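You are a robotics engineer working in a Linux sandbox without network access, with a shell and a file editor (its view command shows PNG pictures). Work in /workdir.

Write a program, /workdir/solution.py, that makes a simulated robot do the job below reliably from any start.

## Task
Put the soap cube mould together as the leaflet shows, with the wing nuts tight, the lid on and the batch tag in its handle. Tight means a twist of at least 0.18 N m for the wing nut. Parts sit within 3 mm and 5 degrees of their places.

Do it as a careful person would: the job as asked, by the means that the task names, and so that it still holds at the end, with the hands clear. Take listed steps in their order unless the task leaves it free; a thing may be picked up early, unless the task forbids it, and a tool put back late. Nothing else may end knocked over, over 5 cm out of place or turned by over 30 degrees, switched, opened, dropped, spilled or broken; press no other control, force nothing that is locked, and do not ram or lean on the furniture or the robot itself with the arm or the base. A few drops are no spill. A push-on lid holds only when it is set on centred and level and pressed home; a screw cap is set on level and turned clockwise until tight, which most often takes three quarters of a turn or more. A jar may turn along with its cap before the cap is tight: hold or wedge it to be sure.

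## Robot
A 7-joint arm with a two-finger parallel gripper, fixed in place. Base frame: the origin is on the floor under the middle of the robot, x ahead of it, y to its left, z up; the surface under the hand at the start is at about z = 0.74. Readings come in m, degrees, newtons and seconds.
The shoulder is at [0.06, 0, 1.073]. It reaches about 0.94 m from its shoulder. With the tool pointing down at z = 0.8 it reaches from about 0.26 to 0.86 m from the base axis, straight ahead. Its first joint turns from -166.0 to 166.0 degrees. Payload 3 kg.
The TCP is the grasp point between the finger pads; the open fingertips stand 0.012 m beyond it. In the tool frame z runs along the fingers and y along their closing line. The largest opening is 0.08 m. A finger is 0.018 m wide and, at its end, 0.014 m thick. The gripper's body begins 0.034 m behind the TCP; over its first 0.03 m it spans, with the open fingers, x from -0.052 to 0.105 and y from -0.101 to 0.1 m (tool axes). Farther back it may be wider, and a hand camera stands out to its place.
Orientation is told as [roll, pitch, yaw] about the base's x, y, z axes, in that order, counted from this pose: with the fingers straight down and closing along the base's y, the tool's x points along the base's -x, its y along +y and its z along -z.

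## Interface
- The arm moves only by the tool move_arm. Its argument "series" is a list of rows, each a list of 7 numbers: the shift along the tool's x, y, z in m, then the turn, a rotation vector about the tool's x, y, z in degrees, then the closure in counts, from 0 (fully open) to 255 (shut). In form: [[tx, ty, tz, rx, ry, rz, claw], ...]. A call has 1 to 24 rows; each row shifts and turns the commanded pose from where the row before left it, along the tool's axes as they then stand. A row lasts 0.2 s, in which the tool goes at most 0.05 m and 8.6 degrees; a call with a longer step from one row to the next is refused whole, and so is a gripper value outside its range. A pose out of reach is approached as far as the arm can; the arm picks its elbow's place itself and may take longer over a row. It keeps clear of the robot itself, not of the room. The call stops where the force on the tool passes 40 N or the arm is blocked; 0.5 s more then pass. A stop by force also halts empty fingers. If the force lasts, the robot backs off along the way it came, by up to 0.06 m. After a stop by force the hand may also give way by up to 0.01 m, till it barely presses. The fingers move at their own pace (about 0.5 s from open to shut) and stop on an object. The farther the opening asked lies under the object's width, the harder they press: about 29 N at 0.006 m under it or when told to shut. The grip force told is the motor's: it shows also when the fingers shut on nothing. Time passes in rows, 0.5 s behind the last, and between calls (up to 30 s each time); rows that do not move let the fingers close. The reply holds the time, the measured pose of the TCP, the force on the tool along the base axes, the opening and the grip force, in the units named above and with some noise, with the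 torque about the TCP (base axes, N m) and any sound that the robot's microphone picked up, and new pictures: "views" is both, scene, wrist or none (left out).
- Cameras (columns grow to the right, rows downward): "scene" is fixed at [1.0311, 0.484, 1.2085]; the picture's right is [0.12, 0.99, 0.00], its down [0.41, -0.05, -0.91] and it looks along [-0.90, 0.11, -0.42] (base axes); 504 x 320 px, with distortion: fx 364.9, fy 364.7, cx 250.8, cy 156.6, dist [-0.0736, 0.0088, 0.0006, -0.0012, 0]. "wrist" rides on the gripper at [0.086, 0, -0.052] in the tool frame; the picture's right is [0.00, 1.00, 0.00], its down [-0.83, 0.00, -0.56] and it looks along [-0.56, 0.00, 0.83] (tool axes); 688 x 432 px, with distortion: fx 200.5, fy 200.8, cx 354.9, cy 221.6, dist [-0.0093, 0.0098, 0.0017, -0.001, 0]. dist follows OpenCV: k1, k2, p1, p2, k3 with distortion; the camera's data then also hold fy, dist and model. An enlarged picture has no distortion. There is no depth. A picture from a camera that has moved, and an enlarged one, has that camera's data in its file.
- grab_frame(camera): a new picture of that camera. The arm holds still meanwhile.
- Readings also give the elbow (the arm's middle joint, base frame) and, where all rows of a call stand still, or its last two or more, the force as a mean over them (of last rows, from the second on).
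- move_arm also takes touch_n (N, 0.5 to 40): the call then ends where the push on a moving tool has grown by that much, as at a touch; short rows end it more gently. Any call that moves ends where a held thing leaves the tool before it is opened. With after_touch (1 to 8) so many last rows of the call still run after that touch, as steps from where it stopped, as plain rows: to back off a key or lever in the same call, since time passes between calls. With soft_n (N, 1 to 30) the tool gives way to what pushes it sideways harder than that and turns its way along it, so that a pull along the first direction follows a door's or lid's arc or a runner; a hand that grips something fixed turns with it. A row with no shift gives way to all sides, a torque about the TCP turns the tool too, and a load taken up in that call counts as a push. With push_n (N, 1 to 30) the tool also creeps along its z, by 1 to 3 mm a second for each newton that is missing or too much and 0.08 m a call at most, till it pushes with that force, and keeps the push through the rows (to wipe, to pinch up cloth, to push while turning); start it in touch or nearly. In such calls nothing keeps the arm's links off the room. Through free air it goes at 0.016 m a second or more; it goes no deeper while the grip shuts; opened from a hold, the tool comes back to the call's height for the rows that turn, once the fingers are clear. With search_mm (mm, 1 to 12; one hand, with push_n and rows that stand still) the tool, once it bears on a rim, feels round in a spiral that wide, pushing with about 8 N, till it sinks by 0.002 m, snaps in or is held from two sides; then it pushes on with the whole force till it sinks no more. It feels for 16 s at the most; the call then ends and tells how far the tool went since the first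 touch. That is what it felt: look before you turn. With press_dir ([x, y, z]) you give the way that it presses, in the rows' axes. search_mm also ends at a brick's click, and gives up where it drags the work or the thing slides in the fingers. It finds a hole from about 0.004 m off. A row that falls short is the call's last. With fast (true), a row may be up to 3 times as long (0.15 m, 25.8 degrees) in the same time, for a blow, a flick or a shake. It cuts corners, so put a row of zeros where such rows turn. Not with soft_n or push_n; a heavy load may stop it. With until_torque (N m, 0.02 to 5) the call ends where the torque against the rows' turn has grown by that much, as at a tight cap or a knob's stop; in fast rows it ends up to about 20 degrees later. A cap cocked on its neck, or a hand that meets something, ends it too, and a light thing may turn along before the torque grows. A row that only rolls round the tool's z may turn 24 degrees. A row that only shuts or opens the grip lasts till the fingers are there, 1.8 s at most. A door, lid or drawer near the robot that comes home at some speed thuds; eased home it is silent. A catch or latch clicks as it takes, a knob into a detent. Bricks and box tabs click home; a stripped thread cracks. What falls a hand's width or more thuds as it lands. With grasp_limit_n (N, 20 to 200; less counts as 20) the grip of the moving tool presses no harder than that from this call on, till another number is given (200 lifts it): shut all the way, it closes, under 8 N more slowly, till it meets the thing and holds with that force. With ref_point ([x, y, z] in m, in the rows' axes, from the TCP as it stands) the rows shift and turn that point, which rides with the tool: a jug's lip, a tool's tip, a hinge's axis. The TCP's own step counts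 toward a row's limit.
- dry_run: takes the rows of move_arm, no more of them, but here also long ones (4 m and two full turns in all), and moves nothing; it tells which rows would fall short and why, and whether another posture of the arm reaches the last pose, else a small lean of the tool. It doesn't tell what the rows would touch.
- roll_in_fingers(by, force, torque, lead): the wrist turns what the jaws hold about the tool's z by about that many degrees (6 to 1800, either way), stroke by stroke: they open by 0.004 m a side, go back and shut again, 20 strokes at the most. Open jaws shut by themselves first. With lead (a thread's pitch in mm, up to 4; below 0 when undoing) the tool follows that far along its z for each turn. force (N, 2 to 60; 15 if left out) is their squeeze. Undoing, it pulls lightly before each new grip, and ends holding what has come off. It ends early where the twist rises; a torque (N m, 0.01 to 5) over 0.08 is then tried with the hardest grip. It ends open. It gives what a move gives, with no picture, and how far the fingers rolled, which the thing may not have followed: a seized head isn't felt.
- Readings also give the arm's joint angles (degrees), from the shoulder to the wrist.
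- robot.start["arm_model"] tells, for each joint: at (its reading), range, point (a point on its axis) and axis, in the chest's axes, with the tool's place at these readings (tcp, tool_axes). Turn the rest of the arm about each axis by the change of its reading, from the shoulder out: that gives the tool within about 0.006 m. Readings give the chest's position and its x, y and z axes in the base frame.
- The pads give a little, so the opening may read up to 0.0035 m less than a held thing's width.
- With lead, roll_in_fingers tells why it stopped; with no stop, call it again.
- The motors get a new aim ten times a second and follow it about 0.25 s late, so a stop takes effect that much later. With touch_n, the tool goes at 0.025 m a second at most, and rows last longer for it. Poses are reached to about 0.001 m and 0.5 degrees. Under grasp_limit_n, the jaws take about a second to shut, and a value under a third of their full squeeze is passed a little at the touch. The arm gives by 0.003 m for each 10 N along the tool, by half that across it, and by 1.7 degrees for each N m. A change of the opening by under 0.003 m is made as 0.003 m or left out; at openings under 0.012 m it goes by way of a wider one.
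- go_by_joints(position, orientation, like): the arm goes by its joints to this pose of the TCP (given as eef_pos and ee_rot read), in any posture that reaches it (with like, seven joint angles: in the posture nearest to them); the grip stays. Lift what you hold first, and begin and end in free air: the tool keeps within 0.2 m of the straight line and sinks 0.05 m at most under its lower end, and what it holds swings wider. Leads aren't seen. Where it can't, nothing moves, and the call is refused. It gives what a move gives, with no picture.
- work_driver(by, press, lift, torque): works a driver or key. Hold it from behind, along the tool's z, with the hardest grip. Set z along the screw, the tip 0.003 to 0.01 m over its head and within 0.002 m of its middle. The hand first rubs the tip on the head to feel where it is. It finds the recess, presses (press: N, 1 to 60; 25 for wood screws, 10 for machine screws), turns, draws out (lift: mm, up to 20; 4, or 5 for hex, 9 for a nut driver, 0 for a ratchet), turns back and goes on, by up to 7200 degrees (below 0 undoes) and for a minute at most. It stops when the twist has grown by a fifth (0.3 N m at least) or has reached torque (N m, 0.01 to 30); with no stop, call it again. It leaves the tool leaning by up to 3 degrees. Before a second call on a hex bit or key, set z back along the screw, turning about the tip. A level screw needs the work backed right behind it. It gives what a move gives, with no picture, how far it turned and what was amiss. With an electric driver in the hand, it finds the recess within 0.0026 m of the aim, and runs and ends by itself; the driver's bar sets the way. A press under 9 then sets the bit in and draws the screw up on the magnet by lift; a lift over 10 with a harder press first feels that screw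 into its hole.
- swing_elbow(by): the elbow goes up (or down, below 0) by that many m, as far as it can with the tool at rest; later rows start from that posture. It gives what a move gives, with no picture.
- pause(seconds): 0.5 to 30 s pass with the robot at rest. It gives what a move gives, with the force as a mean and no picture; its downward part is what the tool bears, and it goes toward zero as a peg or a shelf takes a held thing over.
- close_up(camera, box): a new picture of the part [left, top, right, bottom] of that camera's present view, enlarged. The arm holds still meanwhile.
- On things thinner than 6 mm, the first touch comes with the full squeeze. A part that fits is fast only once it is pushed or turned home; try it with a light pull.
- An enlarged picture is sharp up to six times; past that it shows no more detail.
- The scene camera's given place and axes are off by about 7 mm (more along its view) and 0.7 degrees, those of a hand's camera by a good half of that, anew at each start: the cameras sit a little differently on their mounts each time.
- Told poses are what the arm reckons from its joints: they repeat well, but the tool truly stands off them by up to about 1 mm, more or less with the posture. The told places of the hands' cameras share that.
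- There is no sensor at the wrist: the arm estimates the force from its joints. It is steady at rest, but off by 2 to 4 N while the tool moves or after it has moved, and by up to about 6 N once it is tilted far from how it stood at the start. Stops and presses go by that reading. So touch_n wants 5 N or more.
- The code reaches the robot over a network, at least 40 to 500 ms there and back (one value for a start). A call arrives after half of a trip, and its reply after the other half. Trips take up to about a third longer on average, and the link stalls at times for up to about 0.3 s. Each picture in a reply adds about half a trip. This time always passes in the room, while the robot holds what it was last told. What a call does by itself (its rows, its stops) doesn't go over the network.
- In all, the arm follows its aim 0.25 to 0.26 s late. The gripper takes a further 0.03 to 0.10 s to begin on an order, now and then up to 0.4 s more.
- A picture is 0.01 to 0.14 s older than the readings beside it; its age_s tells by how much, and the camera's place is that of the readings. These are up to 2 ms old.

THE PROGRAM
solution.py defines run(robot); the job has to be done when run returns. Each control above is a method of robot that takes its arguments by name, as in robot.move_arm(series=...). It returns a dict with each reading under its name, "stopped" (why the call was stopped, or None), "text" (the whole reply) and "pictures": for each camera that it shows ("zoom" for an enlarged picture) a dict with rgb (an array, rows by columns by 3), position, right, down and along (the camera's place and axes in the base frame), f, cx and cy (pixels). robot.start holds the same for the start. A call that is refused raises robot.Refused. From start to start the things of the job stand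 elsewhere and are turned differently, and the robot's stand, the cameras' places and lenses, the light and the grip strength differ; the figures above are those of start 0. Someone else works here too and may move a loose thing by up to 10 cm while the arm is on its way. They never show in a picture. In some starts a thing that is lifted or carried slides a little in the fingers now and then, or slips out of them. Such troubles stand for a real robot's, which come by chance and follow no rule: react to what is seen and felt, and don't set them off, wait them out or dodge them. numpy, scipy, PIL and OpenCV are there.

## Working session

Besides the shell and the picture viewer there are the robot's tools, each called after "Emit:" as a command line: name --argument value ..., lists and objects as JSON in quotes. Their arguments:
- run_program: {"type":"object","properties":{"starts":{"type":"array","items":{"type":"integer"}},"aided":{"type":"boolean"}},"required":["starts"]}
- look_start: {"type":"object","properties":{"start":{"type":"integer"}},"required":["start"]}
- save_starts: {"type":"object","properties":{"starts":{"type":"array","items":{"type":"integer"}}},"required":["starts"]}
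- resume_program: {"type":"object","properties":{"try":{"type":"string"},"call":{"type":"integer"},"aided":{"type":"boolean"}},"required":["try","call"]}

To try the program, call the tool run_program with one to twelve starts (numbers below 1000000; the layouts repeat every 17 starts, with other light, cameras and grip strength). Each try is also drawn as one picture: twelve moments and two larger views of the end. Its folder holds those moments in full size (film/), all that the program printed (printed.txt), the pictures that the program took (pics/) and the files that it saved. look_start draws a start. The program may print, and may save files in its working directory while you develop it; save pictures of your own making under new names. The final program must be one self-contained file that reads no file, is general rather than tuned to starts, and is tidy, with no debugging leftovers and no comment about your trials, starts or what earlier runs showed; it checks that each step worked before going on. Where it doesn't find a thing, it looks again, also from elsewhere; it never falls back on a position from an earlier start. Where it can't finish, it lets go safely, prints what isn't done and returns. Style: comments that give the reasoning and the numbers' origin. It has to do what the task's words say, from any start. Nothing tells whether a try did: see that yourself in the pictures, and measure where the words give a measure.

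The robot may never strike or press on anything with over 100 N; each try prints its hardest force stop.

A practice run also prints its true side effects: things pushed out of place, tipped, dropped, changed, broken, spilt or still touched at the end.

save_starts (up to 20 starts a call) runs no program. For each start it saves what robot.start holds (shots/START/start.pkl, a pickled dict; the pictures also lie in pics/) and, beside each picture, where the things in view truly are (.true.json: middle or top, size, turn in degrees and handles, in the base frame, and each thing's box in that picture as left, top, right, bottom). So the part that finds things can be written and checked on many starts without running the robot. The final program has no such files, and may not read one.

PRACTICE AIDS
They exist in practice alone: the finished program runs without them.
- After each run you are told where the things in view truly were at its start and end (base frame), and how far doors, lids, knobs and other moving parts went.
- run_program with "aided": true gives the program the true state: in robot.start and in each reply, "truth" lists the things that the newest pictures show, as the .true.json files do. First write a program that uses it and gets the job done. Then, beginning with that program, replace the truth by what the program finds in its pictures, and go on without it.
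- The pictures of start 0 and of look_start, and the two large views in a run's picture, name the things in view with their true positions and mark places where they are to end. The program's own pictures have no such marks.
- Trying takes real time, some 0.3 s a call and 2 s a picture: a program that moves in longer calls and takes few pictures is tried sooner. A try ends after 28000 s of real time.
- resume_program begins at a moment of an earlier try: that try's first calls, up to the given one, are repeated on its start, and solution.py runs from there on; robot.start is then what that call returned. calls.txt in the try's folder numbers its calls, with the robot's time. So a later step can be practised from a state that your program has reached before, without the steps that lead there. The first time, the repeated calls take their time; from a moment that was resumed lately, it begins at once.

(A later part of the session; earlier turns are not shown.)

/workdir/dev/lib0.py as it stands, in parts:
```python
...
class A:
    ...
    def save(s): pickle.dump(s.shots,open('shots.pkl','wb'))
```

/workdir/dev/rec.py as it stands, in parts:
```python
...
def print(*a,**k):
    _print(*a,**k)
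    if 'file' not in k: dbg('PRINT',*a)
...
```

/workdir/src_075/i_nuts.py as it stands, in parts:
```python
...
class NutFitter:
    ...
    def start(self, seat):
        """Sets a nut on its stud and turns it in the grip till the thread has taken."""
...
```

Emit:
run_program --starts '[179,180,181,182,183,184,185,186,187,188,189]'

```text
start 179: the program ran to its end; ended at 1557 s after 908 calls; force stops 0; side effects: none; picture: runs/075_start179/film.png
truly, at the start (base frame, m): cube mould base middle [0.411, 0.601, 0.793], turned -45.0 degrees; long mould wall middle [0.139, 0.724, 0.774], turned -45.0 degrees; short mould wall middle [0.617, 0.304, 0.774], turned -135.0 degrees; long divider middle [0.677, 0.449, 0.771], turned -45.0 degrees; clamp bar middle [0.316, 0.505, 0.762], turned 45.0 degrees; long mould wall middle [0.1, 0.685, 0.774], turned 135.0 degrees; short mould wall middle [0.649, 0.272, 0.774], turned 45.0 degrees; long divider middle [0.647, 0.419, 0.771], turned -45.0 degrees; clamp bar middle [0.272, 0.461, 0.762], turned 45.0 degrees; short divider middle [0.496, 0.424, 0.771], turned 45.0 degrees; short divider middle [0.525, 0.395, 0.771], turned 45.0 degrees; short divider middle [0.554, 0.366, 0.771], turned 45.0 degrees; short divider middle [0.583, 0.337, 0.771], turned 45.0 degrees; mould lid middle [0.237, 0.827, 0.767], turned -47.0 degrees; batch tag middle [0.546, 0.212, 0.774], turned -45.0 degrees; wing nut middle [0.165, 0.527, 0.758], turned -106.0 degrees
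truly, at the end (base frame, m): cube mould base middle [0.411, 0.599, 0.793], turned -45.0 degrees; long mould wall middle [0.461, 0.648, 0.794], turned -45.0 degrees; short mould wall middle [0.486, 0.524, 0.794], turned -135.0 degrees; long divider middle [0.397, 0.585, 0.791], turned -45.0 degrees; clamp bar middle [0.498, 0.511, 0.824], turned -45.0 degrees; long mould wall middle [0.361, 0.549, 0.794], turned 135.0 degrees; short mould wall middle [0.337, 0.674, 0.794], turned 45.0 degrees; long divider middle [0.426, 0.613, 0.791], turned -45.0 degrees; clamp bar middle [0.323, 0.687, 0.824], turned 135.0 degrees; short divider middle [0.368, 0.642, 0.791], turned -135.0 degrees; short divider middle [0.397, 0.613, 0.791], turned 45.0 degrees; short divider middle [0.426, 0.584, 0.791], turned 45.0 degrees; short divider middle [0.454, 0.556, 0.791], turned 45.0 degrees; mould lid middle [0.411, 0.599, 0.832], turned -45.0 degrees; batch tag middle [0.411, 0.599, 0.861], turned -45.0 degrees; wing nut middle [0.548, 0.56, 0.838], turned -67.0 degrees

start 180: the program ran to its end; ended at 2104 s after 1181 calls; force stops 0; side effects: none; picture: runs/075_start180/film.png
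truly, at the start (base frame, m): cube mould base middle [0.155, 0.721, 0.793], turned 0.0 degrees; long mould wall middle [-0.125, 0.615, 0.774], turned 0.0 degrees; short mould wall middle [0.51, 0.657, 0.774], turned -90.0 degrees; long divider middle [0.449, 0.802, 0.771], turned 0.0 degrees; clamp bar middle [0.155, 0.586, 0.762], turned 90.0 degrees; long mould wall middle [-0.161, 0.526, 0.774], turned 24.0 degrees; short mould wall middle [0.555, 0.658, 0.774], turned 90.0 degrees; long divider middle [0.449, 0.76, 0.771], turned 0.0 degrees; clamp bar middle [0.155, 0.524, 0.762], turned 90.0 degrees; short divider middle [0.34, 0.657, 0.771], turned 90.0 degrees; short divider middle [0.381, 0.657, 0.771], turned 90.0 degrees; short divider middle [0.422, 0.657, 0.771], turned 90.0 degrees; short divider middle [0.463, 0.657, 0.771], turned 90.0 degrees; mould lid middle [-0.187, 0.769, 0.767], turned 107.0 degrees; batch tag middle [0.525, 0.542, 0.774], turned 0.0 degrees; wing nut middle [0.421, 0.476, 0.747], turned -7.0 degrees
truly, at the end (base frame, m): cube mould base middle [0.154, 0.721, 0.793], turned 0.0 degrees; long mould wall middle [0.153, 0.791, 0.794], turned 0.0 degrees; short mould wall middle [0.259, 0.721, 0.794], turned -90.0 degrees; long divider middle [0.153, 0.701, 0.791], turned 0.0 degrees; clamp bar middle [0.278, 0.721, 0.824], turned 0.0 degrees; long mould wall middle [0.153, 0.651, 0.794], turned 180.0 degrees; short mould wall middle [0.048, 0.722, 0.794], turned 90.0 degrees; long divider middle [0.153, 0.742, 0.791], turned 0.0 degrees; clamp bar middle [0.029, 0.721, 0.824], turned 180.0 degrees; short divider middle [0.093, 0.722, 0.791], turned -90.0 degrees; short divider middle [0.133, 0.722, 0.791], turned -90.0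 degrees; short divider middle [0.173, 0.722, 0.791], turned 90.0 degrees; short divider middle [0.214, 0.721, 0.791], turned 90.0 degrees; mould lid middle [0.154, 0.722, 0.832], turned 180.0 degrees; batch tag middle [0.153, 0.722, 0.861], turned 0.0 degrees; wing nut middle [0.278, 0.651, 0.838], turned -106.0 degrees
the fingers missed the short wall; looking again
the arm was stopped on its way: the held thing left the tool; the commanded pose is now the measured one; looking again
the fingers met something beside the short divider; looking again
the fingers missed the short divider; looking again
the wing nut has slipped out of the fingers; looking again

start 181: the program ran to its end; ended at 1656 s after 864 calls; force stops 0; side effects: none; picture: runs/075_start181/film.png
truly, at the start (base frame, m): cube mould base middle [0.2, 0.614, 0.793], turned 1.0 degrees; long mould wall middle [-0.079, 0.507, 0.774], turned 1.0 degrees; short mould wall middle [0.555, 0.553, 0.774], turned -89.0 degrees; long divider middle [0.494, 0.697, 0.771], turned 1.0 degrees; clamp bar middle [0.201, 0.479, 0.762], turned 91.0 degrees; long mould wall middle [-0.079, 0.452, 0.774], turned -179.0 degrees; short mould wall middle [0.601, 0.553, 0.774], turned 91.0 degrees; long divider middle [0.494, 0.655, 0.771], turned 1.0 degrees; clamp bar middle [0.202, 0.417, 0.762], turned 91.0 degrees; short divider middle [0.385, 0.551, 0.771], turned 91.0 degrees; short divider middle [0.426, 0.551, 0.771], turned 91.0 degrees; short divider middle [0.467, 0.552, 0.771], turned 91.0 degrees; short divider middle [0.508, 0.552, 0.771], turned 91.0 degrees; mould lid middle [-0.113, 0.677, 0.767], turned -92.0 degrees; batch tag middle [0.571, 0.438, 0.774], turned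 1.0 degrees; wing nut middle [0.336, 0.441, 0.758], turned 91.0 degrees
truly, at the end (base frame, m): cube mould base middle [0.201, 0.614, 0.793], turned 0.0 degrees; long mould wall middle [0.201, 0.684, 0.794], turned 0.0 degrees; short mould wall middle [0.308, 0.615, 0.794], turned -90.0 degrees; long divider middle [0.201, 0.593, 0.791], turned 0.0 degrees; clamp bar middle [0.326, 0.614, 0.824], turned 0.0 degrees; long mould wall middle [0.201, 0.544, 0.794], turned -180.0 degrees; short mould wall middle [0.096, 0.614, 0.794], turned 90.0 degrees; long divider middle [0.201, 0.634, 0.791], turned 0.0 degrees; clamp bar middle [0.076, 0.613, 0.824], turned -180.0 degrees; short divider middle [0.141, 0.614, 0.791], turned -90.0 degrees; short divider middle [0.181, 0.614, 0.791], turned 90.0 degrees; short divider middle [0.221, 0.615, 0.791], turned 90.0 degrees; short divider middle [0.262, 0.615, 0.791], turned 90.0 degrees; mould lid middle [0.2, 0.614, 0.832], turned -180.0 degrees; batch tag middle [0.2, 0.614, 0.861], turned 0.0 degrees; wing nut middle [0.326, 0.545, 0.838], turned 143.0 degrees

start 182: the program ran to its end; ended at 1734 s after 962 calls; force stops 0; side effects: none; picture: runs/075_start182/film.png
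truly, at the start (base frame, m): cube mould base middle [0.215, 0.62, 0.793], turned 0.0 degrees; long mould wall middle [-0.065, 0.515, 0.774], turned 0.0 degrees; short mould wall middle [0.57, 0.555, 0.774], turned -90.0 degrees; long divider middle [0.51, 0.7, 0.771], turned 0.0 degrees; clamp bar middle [0.215, 0.485, 0.762], turned 90.0 degrees; long mould wall middle [-0.151, 0.42, 0.774], turned 4.0 degrees; short mould wall middle [0.615, 0.555, 0.774], turned 90.0 degrees; long divider middle [0.51, 0.658, 0.771], turned 0.0 degrees; clamp bar middle [0.215, 0.423, 0.762], turned 90.0 degrees; short divider middle [0.4, 0.555, 0.771], turned 90.0 degrees; short divider middle [0.441, 0.555, 0.771], turned 90.0 degrees; short divider middle [0.482, 0.555, 0.771], turned 90.0 degrees; short divider middle [0.523, 0.555, 0.771], turned 90.0 degrees; mould lid middle [-0.097, 0.665, 0.767], turned -158.0 degrees; batch tag middle [0.585, 0.44, 0.774], turned 0.0 degrees; wing nut middle [0.355, 0.405, 0.758], turned -128.0 degrees
truly, at the end (base frame, m): cube mould base middle [0.215, 0.62, 0.793], turned 0.0 degrees; long mould wall middle [0.214, 0.691, 0.794], turned 0.0 degrees; short mould wall middle [0.321, 0.622, 0.794], turned -90.0 degrees; long divider middle [0.215, 0.601, 0.791], turned 0.0 degrees; clamp bar middle [0.339, 0.62, 0.824], turned 0.0 degrees; long mould wall middle [0.215, 0.551, 0.794], turned -180.0 degrees; short mould wall middle [0.11, 0.621, 0.794], turned 90.0 degrees; long divider middle [0.215, 0.642, 0.791], turned 0.0 degrees; clamp bar middle [0.091, 0.62, 0.824], turned 0.0 degrees; short divider middle [0.154, 0.621, 0.791], turned -90.0 degrees; short divider middle [0.194, 0.622, 0.791], turned 90.0 degrees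; short divider middle [0.235, 0.622, 0.791], turned 90.0 degrees; short divider middle [0.275, 0.621, 0.791], turned 90.0 degrees; mould lid middle [0.215, 0.62, 0.832], turned -180.0 degrees; batch tag middle [0.215, 0.621, 0.861], turned 0.0 degrees; wing nut middle [0.339, 0.69, 0.838], turned -34.0 degrees

start 183: the program ran to its end; ended at 1826 s after 930 calls; force stops 0; side effects: none; picture: runs/075_start183/film.png
truly, at the start (base frame, m): cube mould base middle [0.165, 0.72, 0.793], turned 0.0 degrees; long mould wall middle [-0.115, 0.615, 0.774], turned 0.0 degrees; short mould wall middle [0.52, 0.655, 0.774], turned -90.0 degrees; long divider middle [0.46, 0.8, 0.771], turned 0.0 degrees; clamp bar middle [0.165, 0.585, 0.762], turned 90.0 degrees; long mould wall middle [-0.19, 0.533, 0.774], turned 12.0 degrees; short mould wall middle [0.565, 0.655, 0.774], turned 90.0 degrees; long divider middle [0.46, 0.758, 0.771], turned 0.0 degrees; clamp bar middle [0.165, 0.523, 0.762], turned 90.0 degrees; short divider middle [0.35, 0.655, 0.771], turned 90.0 degrees; short divider middle [0.391, 0.655, 0.771], turned 90.0 degrees; short divider middle [0.432, 0.655, 0.771], turned 90.0 degrees; short divider middle [0.473, 0.655, 0.771], turned 90.0 degrees; mould lid middle [-0.134, 0.735, 0.767], turned -9.0 degrees; batch tag middle [0.535, 0.54, 0.774], turned 0.0 degrees; wing nut middle [0.296, 0.479, 0.751], turned -116.0 degrees
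truly, at the end (base frame, m): cube mould base middle [0.167, 0.714, 0.793], turned -1.0 degrees; long mould wall middle [0.168, 0.785, 0.794], turned -1.0 degrees; short mould wall middle [0.273, 0.714, 0.794], turned -91.0 degrees; long divider middle [0.167, 0.695, 0.791], turned -1.0 degrees; clamp bar middle [0.291, 0.712, 0.824], turned -1.0 degrees; long mould wall middle [0.166, 0.644, 0.794], turned 179.0 degrees; short mould wall middle [0.061, 0.717, 0.794], turned 90.0 degrees; long divider middle [0.167, 0.736, 0.791], turned -1.0 degrees; clamp bar middle [0.042, 0.716, 0.824], turned 179.0 degrees; short divider middle [0.106, 0.716, 0.791], turned -90.0 degrees; short divider middle [0.146, 0.715, 0.791], turned -90.0 degrees; short divider middle [0.187, 0.715, 0.791], turned 90.0 degrees; short divider middle [0.228, 0.714, 0.791], turned 90.0 degrees; mould lid middle [0.167, 0.715, 0.832], turned -1.0 degrees; batch tag middle [0.167, 0.715, 0.861], turned -1.0 degrees; wing nut middle [0.29, 0.643, 0.838], turned -36.0 degrees
the short divider is not where it was; looking again

start 184: the program ran to its end; ended at 858 s after 476 calls; force stops 0; side effects: none; picture: runs/075_start184/film.png
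truly, at the start (base frame, m): cube mould base middle [0.165, 0.72, 0.793], turned 0.0 degrees; long mould wall middle [-0.115, 0.615, 0.774], turned 0.0 degrees; short mould wall middle [0.52, 0.655, 0.774], turned -90.0 degrees; long divider middle [0.46, 0.8, 0.771], turned 0.0 degrees; clamp bar middle [0.165, 0.585, 0.762], turned 90.0 degrees; long mould wall middle [-0.115, 0.56, 0.774], turned 180.0 degrees; short mould wall middle [0.565, 0.655, 0.774], turned 90.0 degrees; long divider middle [0.46, 0.758, 0.771], turned 0.0 degrees; clamp bar middle [0.165, 0.523, 0.762], turned 90.0 degrees; short divider middle [0.35, 0.655, 0.771], turned 90.0 degrees; short divider middle [0.391, 0.655, 0.771], turned 90.0 degrees; short divider middle [0.432, 0.655, 0.771], turned 90.0 degrees; short divider middle [0.473, 0.655, 0.771], turned 90.0 degrees; mould lid middle [-0.19, 0.776, 0.767], turned 131.0 degrees; batch tag middle [0.535, 0.54, 0.774], turned 0.0 degrees; wing nut middle [0.3, 0.545, 0.758], turned 90.0 degrees
truly, at the end (base frame, m): cube mould base middle [0.165, 0.72, 0.793], turned 0.0 degrees; long mould wall middle [0.165, 0.79, 0.794], turned 0.0 degrees; short mould wall middle [0.271, 0.721, 0.794], turned -90.0 degrees; long divider middle [0.459, 0.831, 0.75], turned 0.0 degrees; clamp bar middle [0.165, 0.532, 0.772], turned 0.0 degrees; long mould wall middle [0.165, 0.65, 0.794], turned 180.0 degrees; short mould wall middle [0.06, 0.721, 0.794], turned 90.0 degrees; long divider middle [0.165, 0.742, 0.791], turned 0.0 degrees; clamp bar middle [0.165, 0.523, 0.762], turned 90.0 degrees; short divider middle [0.35, 0.655, 0.771], turned 90.0 degrees; short divider middle [0.391, 0.655, 0.771], turned 90.0 degrees; short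 divider middle [0.432, 0.655, 0.771], turned 90.0 degrees; short divider middle [0.473, 0.655, 0.771], turned 90.0 degrees; mould lid middle [-0.19, 0.776, 0.767], turned 131.0 degrees; batch tag middle [0.535, 0.54, 0.774], turned 0.0 degrees; wing nut middle [0.3, 0.545, 0.758], turned 90.0 degrees
the fingers missed the long divider; looking again
the hand finds no room at the long divider; looking again
the hand finds no room at the long divider; looking again
the hand finds no room at the long divider; looking again
the hand finds no room at the long divider; looking again
the hand finds no room at the long divider; looking again
the hand finds no room at the long divider; looking again
Stopped: the hand finds no room at the long divider. Not done: long divider, short divider, short divider, short divider, short divider, clamp bar, clamp bar, wing nut, wing nut, wing nut, wing nut, lid, batch tag.

start 185: the program ran to its end; ended at 1982 s after 1081 calls; force stops 0; side effects: none; picture: runs/075_start185/film.png
truly, at the start (base frame, m): cube mould base middle [0.107, 0.63, 0.793], turned 0.0 degrees; long mould wall middle [-0.27, 0.539, 0.774], turned -177.0 degrees; short mould wall middle [0.462, 0.565, 0.774], turned -90.0 degrees; long divider middle [0.402, 0.71, 0.771], turned 0.0 degrees; clamp bar middle [0.107, 0.495, 0.762], turned 90.0 degrees; long mould wall middle [-0.173, 0.47, 0.774], turned 180.0 degrees; short mould wall middle [0.507, 0.565, 0.774], turned 90.0 degrees; long divider middle [0.402, 0.668, 0.771], turned 0.0 degrees; clamp bar middle [0.107, 0.433, 0.762], turned 90.0 degrees; short divider middle [0.292, 0.565, 0.771], turned 90.0 degrees; short divider middle [0.333, 0.565, 0.771], turned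 90.0 degrees; short divider middle [0.374, 0.565, 0.771], turned 90.0 degrees; short divider middle [0.415, 0.565, 0.771], turned 90.0 degrees; mould lid middle [-0.245, 0.724, 0.767], turned -48.0 degrees; batch tag middle [0.477, 0.45, 0.774], turned 0.0 degrees; wing nut middle [0.291, 0.407, 0.758], turned -127.0 degrees
truly, at the end (base frame, m): cube mould base middle [0.107, 0.63, 0.793], turned 0.0 degrees; long mould wall middle [0.108, 0.56, 0.794], turned 180.0 degrees; short mould wall middle [0.213, 0.631, 0.794], turned -90.0 degrees; long divider middle [0.108, 0.611, 0.791], turned 0.0 degrees; clamp bar middle [0.232, 0.63, 0.824], turned 0.0 degrees; long mould wall middle [0.108, 0.7, 0.794], turned 0.0 degrees; short mould wall middle [0.002, 0.632, 0.794], turned 90.0 degrees; long divider middle [0.107, 0.651, 0.791], turned 0.0 degrees; clamp bar middle [-0.016, 0.63, 0.824], turned 180.0 degrees; short divider middle [0.047, 0.632, 0.791], turned -90.0 degrees; short divider middle [0.088, 0.631, 0.791], turned -90.0 degrees; short divider middle [0.128, 0.631, 0.791], turned 90.0 degrees; short divider middle [0.169, 0.631, 0.791], turned 90.0 degrees; mould lid middle [0.108, 0.63, 0.832], turned 0.0 degrees; batch tag middle [0.108, 0.63, 0.861], turned 0.0 degrees; wing nut middle [0.232, 0.7, 0.838], turned 56.0 degrees
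the arm was stopped on its way: stopped in row 4: the held thing left the tool; the commanded pose is now the measured one; looking again
a wing nut has swivelled in the fingers; looking again

start 186: the program ran to its end; ended at 1907 s after 1110 calls; force stops 0; side effects: none; picture: runs/075_start186/film.png
truly, at the start (base frame, m): cube mould base middle [0.215, 0.67, 0.793], turned 0.0 degrees; long mould wall middle [-0.151, 0.554, 0.774], turned -3.0 degrees; short mould wall middle [0.57, 0.605, 0.774], turned -90.0 degrees; long divider middle [0.51, 0.75, 0.771], turned 0.0 degrees; clamp bar middle [0.215, 0.535, 0.762], turned 90.0 degrees; long mould wall middle [-0.149, 0.477, 0.774], turned -10.0 degrees; short mould wall middle [0.615, 0.605, 0.774], turned 90.0 degrees; long divider middle [0.51, 0.708, 0.771], turned 0.0 degrees; clamp bar middle [0.215, 0.473, 0.762], turned 90.0 degrees; short divider middle [0.4, 0.605, 0.771], turned 90.0 degrees; short divider middle [0.441, 0.605, 0.771], turned 90.0 degrees; short divider middle [0.482, 0.605, 0.771], turned 90.0 degrees; short divider middle [0.523, 0.605, 0.771], turned 90.0 degrees; mould lid middle [-0.14, 0.731, 0.767], turned -53.0 degrees; batch tag middle [0.585, 0.49, 0.774], turned 0.0 degrees; wing nut middle [0.64, 0.42, 0.747], turned 5.0 degrees
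truly, at the end (base frame, m): cube mould base middle [0.214, 0.67, 0.793], turned 0.0 degrees; long mould wall middle [0.214, 0.74, 0.794], turned 0.0 degrees; short mould wall middle [0.32, 0.671, 0.794], turned -90.0 degrees; long divider middle [0.214, 0.65, 0.791], turned 0.0 degrees; clamp bar middle [0.338, 0.67, 0.824], turned 0.0 degrees; long mould wall middle [0.214, 0.6, 0.794], turned -180.0 degrees; short mould wall middle [0.108, 0.671, 0.794], turned 90.0 degrees; long divider middle [0.214, 0.691, 0.791], turned 0.0 degrees; clamp bar middle [0.09, 0.67, 0.824], turned 180.0 degrees; short divider middle [0.153, 0.67, 0.791], turned -90.0 degrees; short divider middle [0.194, 0.671, 0.791], turned 90.0 degrees; short divider middle [0.234, 0.671, 0.791], turned 90.0 degrees; short divider middle [0.275, 0.671, 0.791], turned 90.0 degrees; mould lid middle [0.215, 0.67, 0.832], turned 0.0 degrees; batch tag middle [0.215, 0.671, 0.861], turned 0.0 degrees; wing nut middle [0.09, 0.74, 0.838], turned 165.0 degrees
the arm was stopped on its way: stopped in row 4: the held thing left the tool; the commanded pose is now the measured one; looking again
the wing nut has slipped out of the fingers; looking again

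start 187: the program ran to its end; ended at 1649 s after 938 calls; force stops 0; side effects: none; picture: runs/075_start187/film.png
truly, at the start (base frame, m): cube mould base middle [0.165, 0.67, 0.793], turned 0.0 degrees; long mould wall middle [-0.115, 0.565, 0.774], turned 0.0 degrees; short mould wall middle [0.52, 0.605, 0.774], turned -90.0 degrees; long divider middle [0.46, 0.75, 0.771], turned 0.0 degrees; clamp bar middle [0.165, 0.535, 0.762], turned 90.0 degrees; long mould wall middle [-0.115, 0.51, 0.774], turned 180.0 degrees; short mould wall middle [0.565, 0.605, 0.774], turned 90.0 degrees; long divider middle [0.46, 0.708, 0.771], turned 0.0 degrees; clamp bar middle [0.165, 0.473, 0.762], turned 90.0 degrees; short divider middle [0.35, 0.605, 0.771], turned 90.0 degrees; short divider middle [0.391, 0.605, 0.771], turned 90.0 degrees; short divider middle [0.432, 0.605, 0.771], turned 90.0 degrees; short divider middle [0.473, 0.605, 0.771], turned 90.0 degrees; mould lid middle [-0.167, 0.719, 0.767], turned 18.0 degrees; batch tag middle [0.535, 0.49, 0.774], turned 0.0 degrees; wing nut middle [0.452, 0.469, 0.758], turned 166.0 degrees
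truly, at the end (base frame, m): cube mould base middle [0.165, 0.67, 0.793], turned 0.0 degrees; long mould wall middle [0.165, 0.741, 0.794], turned 0.0 degrees; short mould wall middle [0.271, 0.672, 0.794], turned -90.0 degrees; long divider middle [0.165, 0.65, 0.791], turned 0.0 degrees; clamp bar middle [0.289, 0.67, 0.824], turned 0.0 degrees; long mould wall middle [0.164, 0.6, 0.794], turned 180.0 degrees; short mould wall middle [0.059, 0.671, 0.794], turned 90.0 degrees; long divider middle [0.164, 0.691, 0.791], turned 0.0 degrees; clamp bar middle [0.041, 0.67, 0.824], turned 180.0 degrees; short divider middle [0.104, 0.671, 0.791], turned -90.0 degrees; short divider middle [0.144, 0.671, 0.791], turned 90.0 degrees; short divider middle [0.184, 0.671, 0.791], turned 90.0 degrees; short divider middle [0.225, 0.671, 0.791], turned 90.0 degrees; mould lid middle [0.165, 0.67, 0.832], turned 0.0 degrees; batch tag middle [0.166, 0.671, 0.861], turned 0.0 degrees; wing nut middle [0.04, 0.6, 0.838], turned -11.0 degrees
a wing nut is not where it was; looking again

start 188: the program ran to its end; ended at 1704 s after 868 calls; force stops 0; side effects: none; picture: runs/075_start188/film.png
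truly, at the start (base frame, m): cube mould base middle [0.16, 0.622, 0.793], turned 0.0 degrees; long mould wall middle [-0.158, 0.519, 0.774], turned -3.0 degrees; short mould wall middle [0.515, 0.558, 0.774], turned -90.0 degrees; long divider middle [0.455, 0.703, 0.771], turned 0.0 degrees; clamp bar middle [0.16, 0.487, 0.762], turned 90.0 degrees; long mould wall middle [-0.097, 0.415, 0.774], turned -8.0 degrees; short mould wall middle [0.56, 0.558, 0.774], turned 90.0 degrees; long divider middle [0.455, 0.661, 0.771], turned 0.0 degrees; clamp bar middle [0.16, 0.425, 0.762], turned 90.0 degrees; short divider middle [0.345, 0.557, 0.771], turned 90.0 degrees; short divider middle [0.386, 0.557, 0.771], turned 90.0 degrees; short divider middle [0.427, 0.557, 0.771], turned 90.0 degrees; short divider middle [0.468, 0.558, 0.771], turned 90.0 degrees; mould lid middle [-0.13, 0.685, 0.767], turned -8.0 degrees; batch tag middle [0.53, 0.443, 0.774], turned 0.0 degrees; wing nut middle [0.347, 0.442, 0.758], turned -175.0 degrees
truly, at the end (base frame, m): cube mould base middle [0.159, 0.622, 0.793], turned 0.0 degrees; long mould wall middle [0.159, 0.692, 0.794], turned 0.0 degrees; short mould wall middle [0.265, 0.623, 0.794], turned -90.0 degrees; long divider middle [0.159, 0.602, 0.791], turned 0.0 degrees; clamp bar middle [0.284, 0.621, 0.824], turned 0.0 degrees; long mould wall middle [0.159, 0.552, 0.794], turned -180.0 degrees; short mould wall middle [0.054, 0.623, 0.794], turned 90.0 degrees; long divider middle [0.159, 0.643, 0.791], turned 0.0 degrees; clamp bar middle [0.035, 0.621, 0.824], turned 0.0 degrees; short divider middle [0.097, 0.623, 0.791], turned -90.0 degrees; short divider middle [0.138, 0.623, 0.791], turned 90.0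 degrees; short divider middle [0.179, 0.623, 0.791], turned 90.0 degrees; short divider middle [0.22, 0.623, 0.791], turned 90.0 degrees; mould lid middle [0.159, 0.621, 0.832], turned 0.0 degrees; batch tag middle [0.16, 0.622, 0.861], turned 0.0 degrees; wing nut middle [0.035, 0.691, 0.838], turned -13.0 degrees

start 189: the program ran to its end; ended at 1693 s after 1015 calls; force stops 0; side effects: none; picture: runs/075_start189/film.png
truly, at the start (base frame, m): cube mould base middle [0.185, 0.721, 0.793], turned -1.0 degrees; long mould wall middle [-0.098, 0.623, 0.774], turned -1.0 degrees; short mould wall middle [0.538, 0.647, 0.774], turned -91.0 degrees; long divider middle [0.482, 0.793, 0.771], turned -1.0 degrees; clamp bar middle [0.181, 0.586, 0.762], turned 89.0 degrees; long mould wall middle [-0.143, 0.58, 0.774], turned 1.0 degrees; short mould wall middle [0.583, 0.646, 0.774], turned 89.0 degrees; long divider middle [0.481, 0.751, 0.771], turned -1.0 degrees; clamp bar middle [0.18, 0.524, 0.762], turned 89.0 degrees; short divider middle [0.368, 0.651, 0.771], turned 89.0 degrees; short divider middle [0.409, 0.65, 0.771], turned 89.0 degrees; short divider middle [0.45, 0.649, 0.771], turned 89.0 degrees; short divider middle [0.491, 0.648, 0.771], turned 89.0 degrees; mould lid middle [-0.1, 0.748, 0.767], turned -1.0 degrees; batch tag middle [0.55, 0.532, 0.774], turned -1.0 degrees; wing nut middle [0.471, 0.489, 0.758], turned -170.0 degrees
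truly, at the end (base frame, m): cube mould base middle [0.185, 0.715, 0.793], turned -1.0 degrees; long mould wall middle [0.186, 0.785, 0.794], turned -1.0 degrees; short mould wall middle [0.291, 0.713, 0.794], turned -91.0 degrees; long divider middle [0.184, 0.695, 0.791], turned -1.0 degrees; clamp bar middle [0.309, 0.712, 0.824], turned -1.0 degrees; long mould wall middle [0.183, 0.644, 0.794], turned 179.0 degrees; short mould wall middle [0.08, 0.716, 0.794], turned 89.0 degrees; long divider middle [0.185, 0.736, 0.791], turned -1.0 degrees; clamp bar middle [0.061, 0.716, 0.824], turned -1.0 degrees; short divider middle [0.124, 0.716, 0.791], turned -91.0 degrees; short divider middle [0.165, 0.715, 0.791], turned -91.0 degrees; short divider middle [0.205, 0.715, 0.791], turned 89.0 degrees; short divider middle [0.245, 0.715, 0.791], turned 89.0 degrees; mould lid middle [0.185, 0.715, 0.832], turned -1.0 degrees; batch tag middle [0.185, 0.716, 0.861], turned -1.0 degrees; wing nut middle [0.31, 0.783, 0.838], turned -141.0 degrees
the arm was stopped on its way: stopped in row 5: the held thing left the tool; the commanded pose is now the measured one; looking again
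```

```bash
cd /workdir && cmp solution.py solution_075.py && ls runs/075_start184 runs/075_start184/film | head -40; grep -n "" runs/075_start184/calls.txt | sed -n '160,200p' | cut -c1-220
```

```text
runs/075_start184:
calls.txt
film
film.png
pics
printed.txt
solution.py

runs/075_start184/film:
00_0s.png
01_35s.png
02_90s.png
03_118s.png
04_148s.png
05_211s.png
06_263s.png
07_365s.png
08_457s.png
09_573s.png
10_801s.png
11_858s.png
160:160 262.9 s close_up
161:161 263.3 s close_up
162:162 267.6 s go_by_joints
163:163 269.1 s move_arm
164:164 270.3 s move_arm
165:165 270.6 s close_up
166:166 271.9 s move_arm
167:167 273.4 s move_arm
168:168 275.4 s move_arm
169:169 276.5 s move_arm
170:170 278.2 s move_arm
171:171 280.1 s move_arm
172:172 282.8 s go_by_joints
173:173 285.1 s move_arm
174:174 285.3 s close_up
175:175 285.7 s close_up
176:176 288.0 s move_arm
177:177 289.7 s move_arm
178:178 290.0 s close_up
179:179 290.4 s close_up
180:180 292.2 s move_arm
181:181 294.5 s move_arm
182:182 296.1 s move_arm
183:183 296.3 s close_up
184:184 296.8 s close_up
185:185 298.7 s move_arm
186:186 300.8 s move_arm
187:187 301.1 s close_up
188:188 301.4 s close_up
189:189 304.2 s go_by_joints
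190:190 306.0 s move_arm
191:191 307.1 s move_arm
192:192 307.4 s close_up
193:193 308.7 s move_arm
194:194 310.3 s move_arm
195:195 312.2 s move_arm
196:196 313.4 s move_arm
197:197 315.1 s move_arm
198:198 316.2 s move_arm
199:199 317.6 s move_arm
200:200 319.3 s move_arm
```

View /workdir/runs/075_start184/film.png

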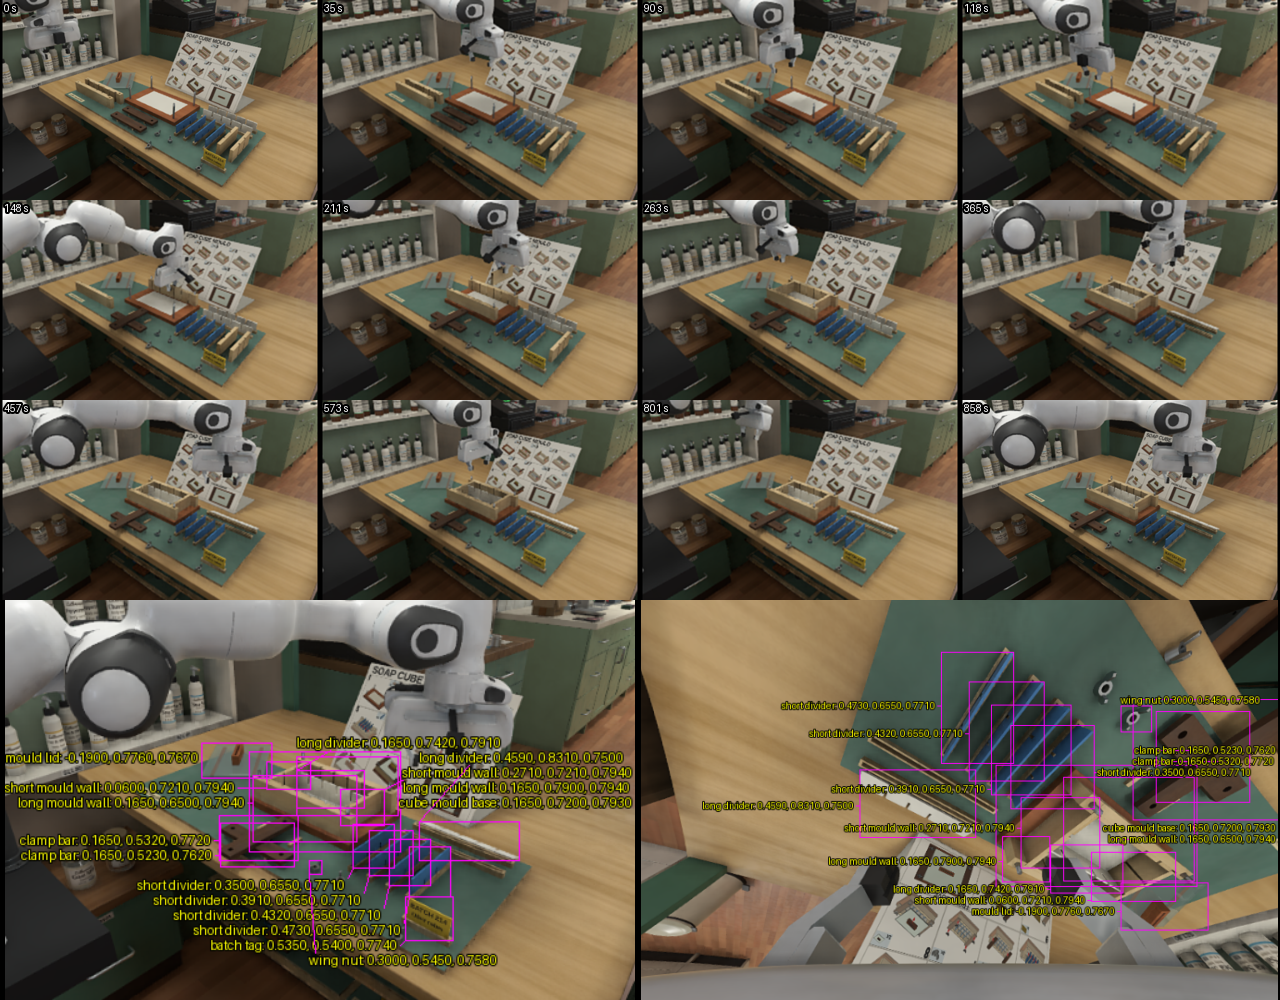

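```bash
cd /workdir && cat > dev/ends.py <<'EOF'
import sys,glob,os,json
from PIL import Image, ImageDraw
R=sorted(glob.glob(f'/workdir/runs/{sys.argv[1]}_*')); W=Image.new('RGB',(1600,250*((len(R)+3)//4))); D=ImageDraw.Draw(W)
for k,d in enumerate(R):
    f=sorted(glob.glob(d+'/pics/*_zoom.png'),key=lambda f:int(os.path.basename(f).split('_')[0]))[-1]
    im=Image.open(f).convert('RGB'); im.thumbnail((398,248)); W.paste(im,(k%4*400,k//4*250)); D.text((k%4*400+3,k//4*250+3),d[-3:],fill=(255,255,0))
W.save('/workdir/m1.png')
EOF
python3 dev/ends.py 075; ls runs/075_start184/pics | wc -l; ls runs/075_start184/pics | tail -4; sed -n 1,275p src/d_arm.py
```

```text
310
522_zoom.json
522_zoom.png
525_zoom.json
525_zoom.png


# ---------------------------------------------------------------------------------------- the arm

class Trouble(Exception):
    """A step that didn't work."""


def tool_pose(position, yaw):
    """The tool pointing straight down; its hand camera then looks along `yaw`."""
    return standing(position, yaw) @ DOWN


def tool_yaw(tool):
    return yaw_of(tool @ DOWN)


class Arm:
    """Motion in the base frame, and the cameras' pictures as views."""
    ROW_SHIFT, ROW_TURN = 0.045, 8.0  # a little under what a row may do
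    WIDEST, EMPTY = 0.08, 0.5 * MM  # openings; on the tag, the thinnest part, the jaws read 1.3 mm
    FELL_SHORT = 'a row fell short'
    # From the arm's model: shoulder to wrist at full stretch, wrist to the last axis, and along that to the TCP.
    STRETCH, WRIST_OFFSET, HAND_LENGTH = 0.7194, 0.088, 0.207
    EASY_SPARE = 0.15  # the spare reach about midway between the robot's body and full stretch
    MOST_SPARE = 0.44  # with more, the elbow is bent by over 160 degrees and the wrist comes near that body
    # A held wall hangs 50 mm under the TCP and a move by joints may sink 50 mm; the studs are 97 mm high.
    TRAVEL_HEIGHT = TABLE + 0.21
    # The mast on the robot's stand, and a way for the hand that keeps 25 mm off it: behind it, then over the shoulder.
    MAST = (-0.17, 0.175)
    ROUND_MAST = ((-0.28, 0.33, 1.1), (-0.28, 0.2, 1.12), (-0.28, 0.1, 1.2), (-0.23, 0.01, 1.25), (-0.12, 0.01, 1.25),
                  (0, 0.08, 1.25), (0.1, 0.3, 1.2))

    def __init__(self, robot):
        self.robot, self.claw, self.load = robot, 0, None
        self.barred = []  # poses to which the arm found no way
        self.surroundings = []  # known once the base is
        self._read(robot.start)
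        self.aim = self.tool  # the commanded pose, from which the rows count
        self.model = {name: np.array(entry) for name, entry in robot.start['arm_model'].items()
                      if name in ('at', 'range', 'point', 'axis', 'tcp', 'tool_axes')}
        self.chest = pose(robot.start['chest position'], np.array(robot.start['chest axes']).T)
        self.shoulder = apply(self.chest, self.model['point'][0])
        self.wrist_range = self.model['range'][6]
        self.lenses = robot.start['pictures']
        self.told_mount = inv(self.tool) @ told_camera(self.lenses['wrist'])
        # The hand camera in the tool's frame and the scene camera in the base frame; both are calibrated later.
        self.mount, self.room_camera = self.told_mount, told_camera(self.lenses['scene'])

    def _read(self, reply):
        self.tool = pose(reply['eef_pos'], Rotation.from_euler('xyz', reply['ee_rot'], degrees=True).as_matrix()) @ DOWN
        self.opening = reply['gripper_width']
        stopped = reply['stopped'] or (self.FELL_SHORT if 'out of reach' in reply['text'] else None)
        if stopped:
            dbg('   stopped:', stopped[:70], self.force, self.torque, self.opening * 1e3)
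            self.aim = self.tool
        return stopped

    def call(self, control, **arguments):
        try:
            return getattr(self.robot, control)(**arguments)
        except self.robot.Refused as refusal:
            raise Trouble(f'{control} was refused: {refusal}') from None

    # What the arm can reach

    def spare_reach(self, tool):
        """How far the arm is from its full stretch; below zero the pose is out of reach."""
        to_last_joint = tool[:3, 3] - self.HAND_LENGTH * tool[:3, 2] - self.shoulder
        along = to_last_joint @ tool[:3, 2]
        across = np.sqrt(to_last_joint @ to_last_joint - along ** 2)
        return self.STRETCH - np.hypot(along, across - self.WRIST_OFFSET)

    def bearing(self, point):
        return heading(point - self.shoulder)

    def wrist_angle(self, tool):
        """The last joint's angle with the elbow straight up, within the turn that centres on its range."""
        middle = np.mean(self.wrist_range)
        return middle + wrap(self.bearing(tool[:3, 3]) - tool_yaw(tool) - middle)

    def wrist_room(self, tool):
        """Degrees that the last joint has left to its nearer stop."""
        angle = self.wrist_angle(tool)
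        return min(angle - self.wrist_range[0], self.wrist_range[1] - angle)

    def tool_at(self, joints):
        model, chain = self.model, self.chest
        turns = Rotation.from_rotvec(unit(model['axis']) * (joints - model['at'])[:, None], degrees=True).as_matrix()
        for point, rotation in zip(model['point'], turns):
            chain = chain @ pose(point - rotation @ point, rotation)
        return chain @ pose(model['tcp'], model['tool_axes'].T)

    def usual_posture(self, tool):
        return np.array([self.bearing(tool[:3, 3]), 25, 0, 105, 0, 50, self.wrist_angle(tool)])

    def easy_posture(self, tool):
        """Joint angles for a pose that keep 15 degrees off the stops; None if there are none.

        Neither the elbow nor the forearm is turned over: between such postures the arm often has no way.
        """
        start = self.usual_posture(tool)
        low, high = (self.model['range'] + (15, -15)).T
        high[1] += 13  # at full stretch the upper arm comes down close to its stop
        low[[2, 4]], high[[2, 4]] = (-10, -75), (10, 75)
        if abs(tool[2, 1]) > 0.95:
            # Only at the table's edge does the tool lie on its side, with the forearm a quarter turned.
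            start, high[4] = np.array([start[0] - 20, 67, 8, 87, 106, 74, -67]), 120

        def misfits(joints):
            return to_step(inv(tool) @ self.tool_at(joints)) / np.repeat((MM, 0.2), 3)

        solved = least_squares(misfits, np.clip(start, low + 1, high - 1), bounds=(low, high), method='dogbox',
                               max_nfev=30)
        return solved.x if np.abs(solved.fun).max() < 1 else None

    def is_easy(self, tool):
        return tilt_of(tool @ DOWN) < 8 or self.easy_posture(tool) is not None

    def posture(self, tool):
        """Joint angles that suit a pose; None if there are none. Up to 28 degrees of lean the arm mostly copes."""
        if tilt_of(tool @ DOWN) < 28:
            return self.usual_posture(tool) if self.wrist_room(tool) > 6 else None
        return self.easy_posture(tool)

    def has_room(self, tool):
        """Whether the open hand keeps off the surroundings, and the wrist too, whose offset is on the robot's side."""
        hand, wrist = draw_hand(round(self.WIDEST / MM)).points[::3], [(0, 0, -self.HAND_LENGTH)]
        return all(part.gaps(apply(tool, hand)).min() > 0 and part.gaps(apply(tool, wrist)).min() > 0.09
                   for part in self.surroundings)

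    def reaches(self, tool):
        """The arm stops 0.6 mm short of full stretch, and a closer look can move a part by 2 mm."""
        barred = any(np.linalg.norm((tool - other)[:2, 3]) < 0.06 and abs(wrap(tool_yaw(tool) - tool_yaw(other))) < 60
                     for other in self.barred)
        return (not barred and self.spare_reach(tool) > 2.5 * MM and self.has_room(tool)
                and self.posture(tool) is not None)

    def within_reach(self, tool):
        """The pose, drawn in towards the shoulder as far as that is needed."""
        inward = turn('z', self.bearing(tool[:3, 3]))[:3, 0] * -MM
        while self.spare_reach(tool) < 2 * MM:
            tool = shift(*inward) @ tool
        return tool

    def overhead(self, tool):
        """The pose at the height for travel, which is more if the hand's 0.2 m of width hang down."""
        return self.within_reach(raised(tool, max(0.0, self.TRAVEL_HEIGHT + 0.1 * abs(tool[2, 1]) - tool[2, 3])))

    # Motion

    def unhook(self):
        """The arm can begin with the mast in the hollow of its forearm, 90 mm from the wrist. No move by joints
        leads out of that. The way round is slow and ends at a touch, as the room may be close behind the stand."""
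        hollow = apply(self.chest, self.model['point'][4] - 0.09 * self.model['axis'][4])
        if np.linalg.norm(hollow[:2] - self.MAST) < 0.085:
            if self.move(*(tool_pose(point, 0) for point in self.ROUND_MAST), speed=0.1, touch_n=15):
                raise Trouble('the arm did not get round its mast')

    def fly(self, target, like):
        """A move through free air, by the joints.

        The mast on the robot's stand can be in the way of the usual posture; then any will do. Where none
        does, later plans keep off that pose.
        """
        orientation = Rotation.from_matrix((target @ DOWN)[:3, :3]).as_euler('xyz', degrees=True).tolist()
        for posture in ({'like': [float(angle) for angle in like]}, {}):
            with contextlib.suppress(Trouble):
                reply = self.call('go_by_joints', position=target[:3, 3].tolist(), orientation=orientation, **posture)
                self.aim = target
                return self._read(reply)
        self.barred.append(target)
        raise Trouble('the arm found no way to a pose')

    def rows(self, steps, **options):
        """Runs steps that count in the tool's own frame. Returns why the arm stopped, if it did."""
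        for first in range(0, len(steps), 24):
            batch = steps[first:first + 24]
            reply = self.call('move_arm', series=[[*map(float, step), self.claw] for step in batch], **options)
            for step in batch:
                self.aim = self.aim @ from_step(step)
            stopped = self._read(reply)
            if stopped:
                return stopped
        return None

    def follow(self, path, rest=0, **options):
        """One row for each pose. Rows of rest at the end let the arm settle from 0.7 mm to 0.3 mm."""
        steps = [to_step(inv(a) @ b) for a, b in zip([self.aim, *path], path)]
        return self.rows(steps + [np.zeros(6)] * rest, **options)

    def move(self, *targets, speed=0.15, **options):
        """Straight moves from one target to the next."""
        path = [self.aim]
        for target in targets:
            start, whole = path[-1], to_step(inv(path[-1]) @ target)
            count = int(max(1, np.ceil(np.linalg.norm(whole[:3]) / min(self.ROW_SHIFT, 0.2 * speed)),
                            np.ceil(np.linalg.norm(whole[3:]) / self.ROW_TURN)))
            path += [start @ from_step(whole * (k + 1) / count) for k in range(count)]
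        return self.follow(path[1:], **options)

    def roll(self, degrees, pace=23.5, rest=0, **options):
        """Turns about the tool's own axis, clockwise from above, by `pace` degrees a row at the most."""
        count = int(np.ceil(abs(degrees) / pace))
        return self.rows([np.r_[np.zeros(5), degrees / count]] * count + [np.zeros(6)] * rest, **options)

    def rise(self):
        above = self.overhead(self.aim)
        return self.move(above) if above[2, 3] > self.aim[2, 3] + 0.005 else None

    def travel(self, target, then=None):
        """Up, across and down to a pose in free air, in a posture that suits the pose that is to follow."""
        like = self.posture(target if then is None else then)
        if like is None or not self.has_room(target):
            raise Trouble('the hand has no room for a pose')
        self.check_way(target, self.rise() or self.fly(self.overhead(target), like) or self.move(target, rest=1))

    def check_way(self, target, stopped):
        """In free air nothing should stop the arm. Later plans keep off a pose of which it has fallen short."""
        if stopped == self.FELL_SHORT:
            self.barred.append(target)
        if stopped:
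            raise Trouble(f'the arm was stopped on its way: {stopped}')

    def jaws(self, opening, **options):
        self.claw = int(np.clip(round(255 * (1 - opening / self.WIDEST)), 0, 255))
        self.rows([np.zeros(6)], **options)

    def grip(self, opening, gently=False):
        """Shuts the jaws, and keeps in mind where the load came from and how wide they were."""
        self.jaws(0, grasp_limit_n=20 if gently else 200)
        self.load = self.aim, opening

    def release(self):
        _, opening = self.load
        self.load = None
        self.jaws(opening)

    def holds(self, width, slack=0.0):
        """The pads give, so the opening may read 3.5 mm under the width."""
        return max(width - 3.5 * MM - slack, self.EMPTY) < self.opening < width + 2 * MM + slack

    def check_load(self, shape):
        if self.opening < self.EMPTY:
            raise Trouble(f'the {shape.name} has slipped out of the fingers')

    # Pictures

    def _picture(self, name, camera, points):
        """A picture, enlarged as far as it still shows these points (six times at the most)."""
        whole = View(self.lenses[name], camera)
        pixels = np.clip(whole.project(points), 0, whole.extent)
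        low, high = pixels.min(axis=0), pixels.max(axis=0)
        half = whole.extent / 2 * np.clip(np.max((high - low + 12) / whole.extent), 1 / 6, 1)
        middle = np.clip((low + high) / 2, half, whole.extent - half)
        return self.call('close_up', camera=name, box=np.r_[middle - half, middle + half].tolist())['pictures']['zoom']

    def look(self, points):
        picture = self._picture('wrist', self.tool @ self.mount, points)
        tool = told_camera(picture) @ inv(self.told_mount)
        return View(picture, tool @ self.mount, tool, self.opening)

    def look_from_room(self, points):
        return View(self._picture('scene', self.room_camera, points), self.room_camera, self.tool, self.opening)

    def viewpoint(self, point, yaw, away, lean=0.0, slant=20.0):
        """The tool's pose from which the hand camera sees a point `slant` degrees ahead of straight down.

        Where the hand has no room, it is up to 0.2 m nearer to the robot; the camera's view is wide enough for that.
        """
        tool = turn('z', yaw) @ turn('y', lean) @ DOWN
        sight = (turn('z', yaw) @ turn('y', -slant))[:3, :3] @ (0, 0, -away)
        tool = self.within_reach(shift(*(point - sight - tool[:3, :3] @ self.mount[:3, 3])) @ tool)
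        outward = turn('z', self.bearing(tool[:3, 3]))[:3, 0]
        return next(filter(self.has_room, (shift(*-back * outward) @ tool for back in np.linspace(0, 0.2, 21))), tool)
```

View /workdir/m1.png

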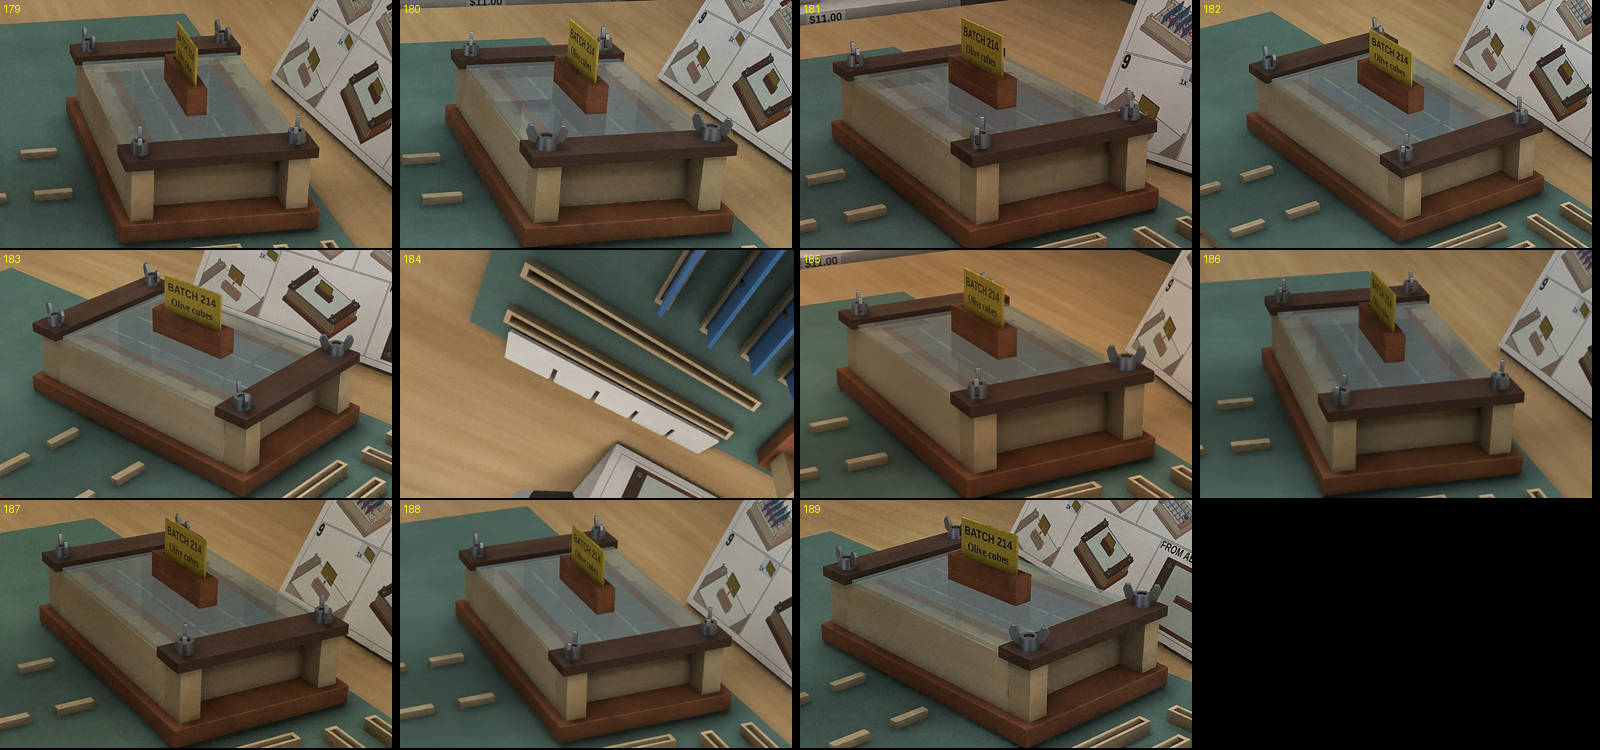

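```bash
cd /workdir && python3 - <<'EOF'
import glob,os
from PIL import Image
W=Image.new('RGB',(1380,432))
for k,s in enumerate((181,185)):
    f=sorted(glob.glob(f'runs/075_start{s}/pics/*_zoom.png'),key=lambda f:int(os.path.basename(f).split('_')[0]))[-2]
    im=Image.open(f).convert('RGB'); im.thumbnail((688,432)); W.paste(im,(k*690,0))
W.save('m2.png')
EOF
cat > solution.py <<'EOF'
def run(robot):
    print(robot.start['text'][:520])
    robot.grab_frame(camera='wrist')
    robot.close_up(camera='scene', box=[280, 110, 450, 230])
EOF
```

```text
(no output)
```

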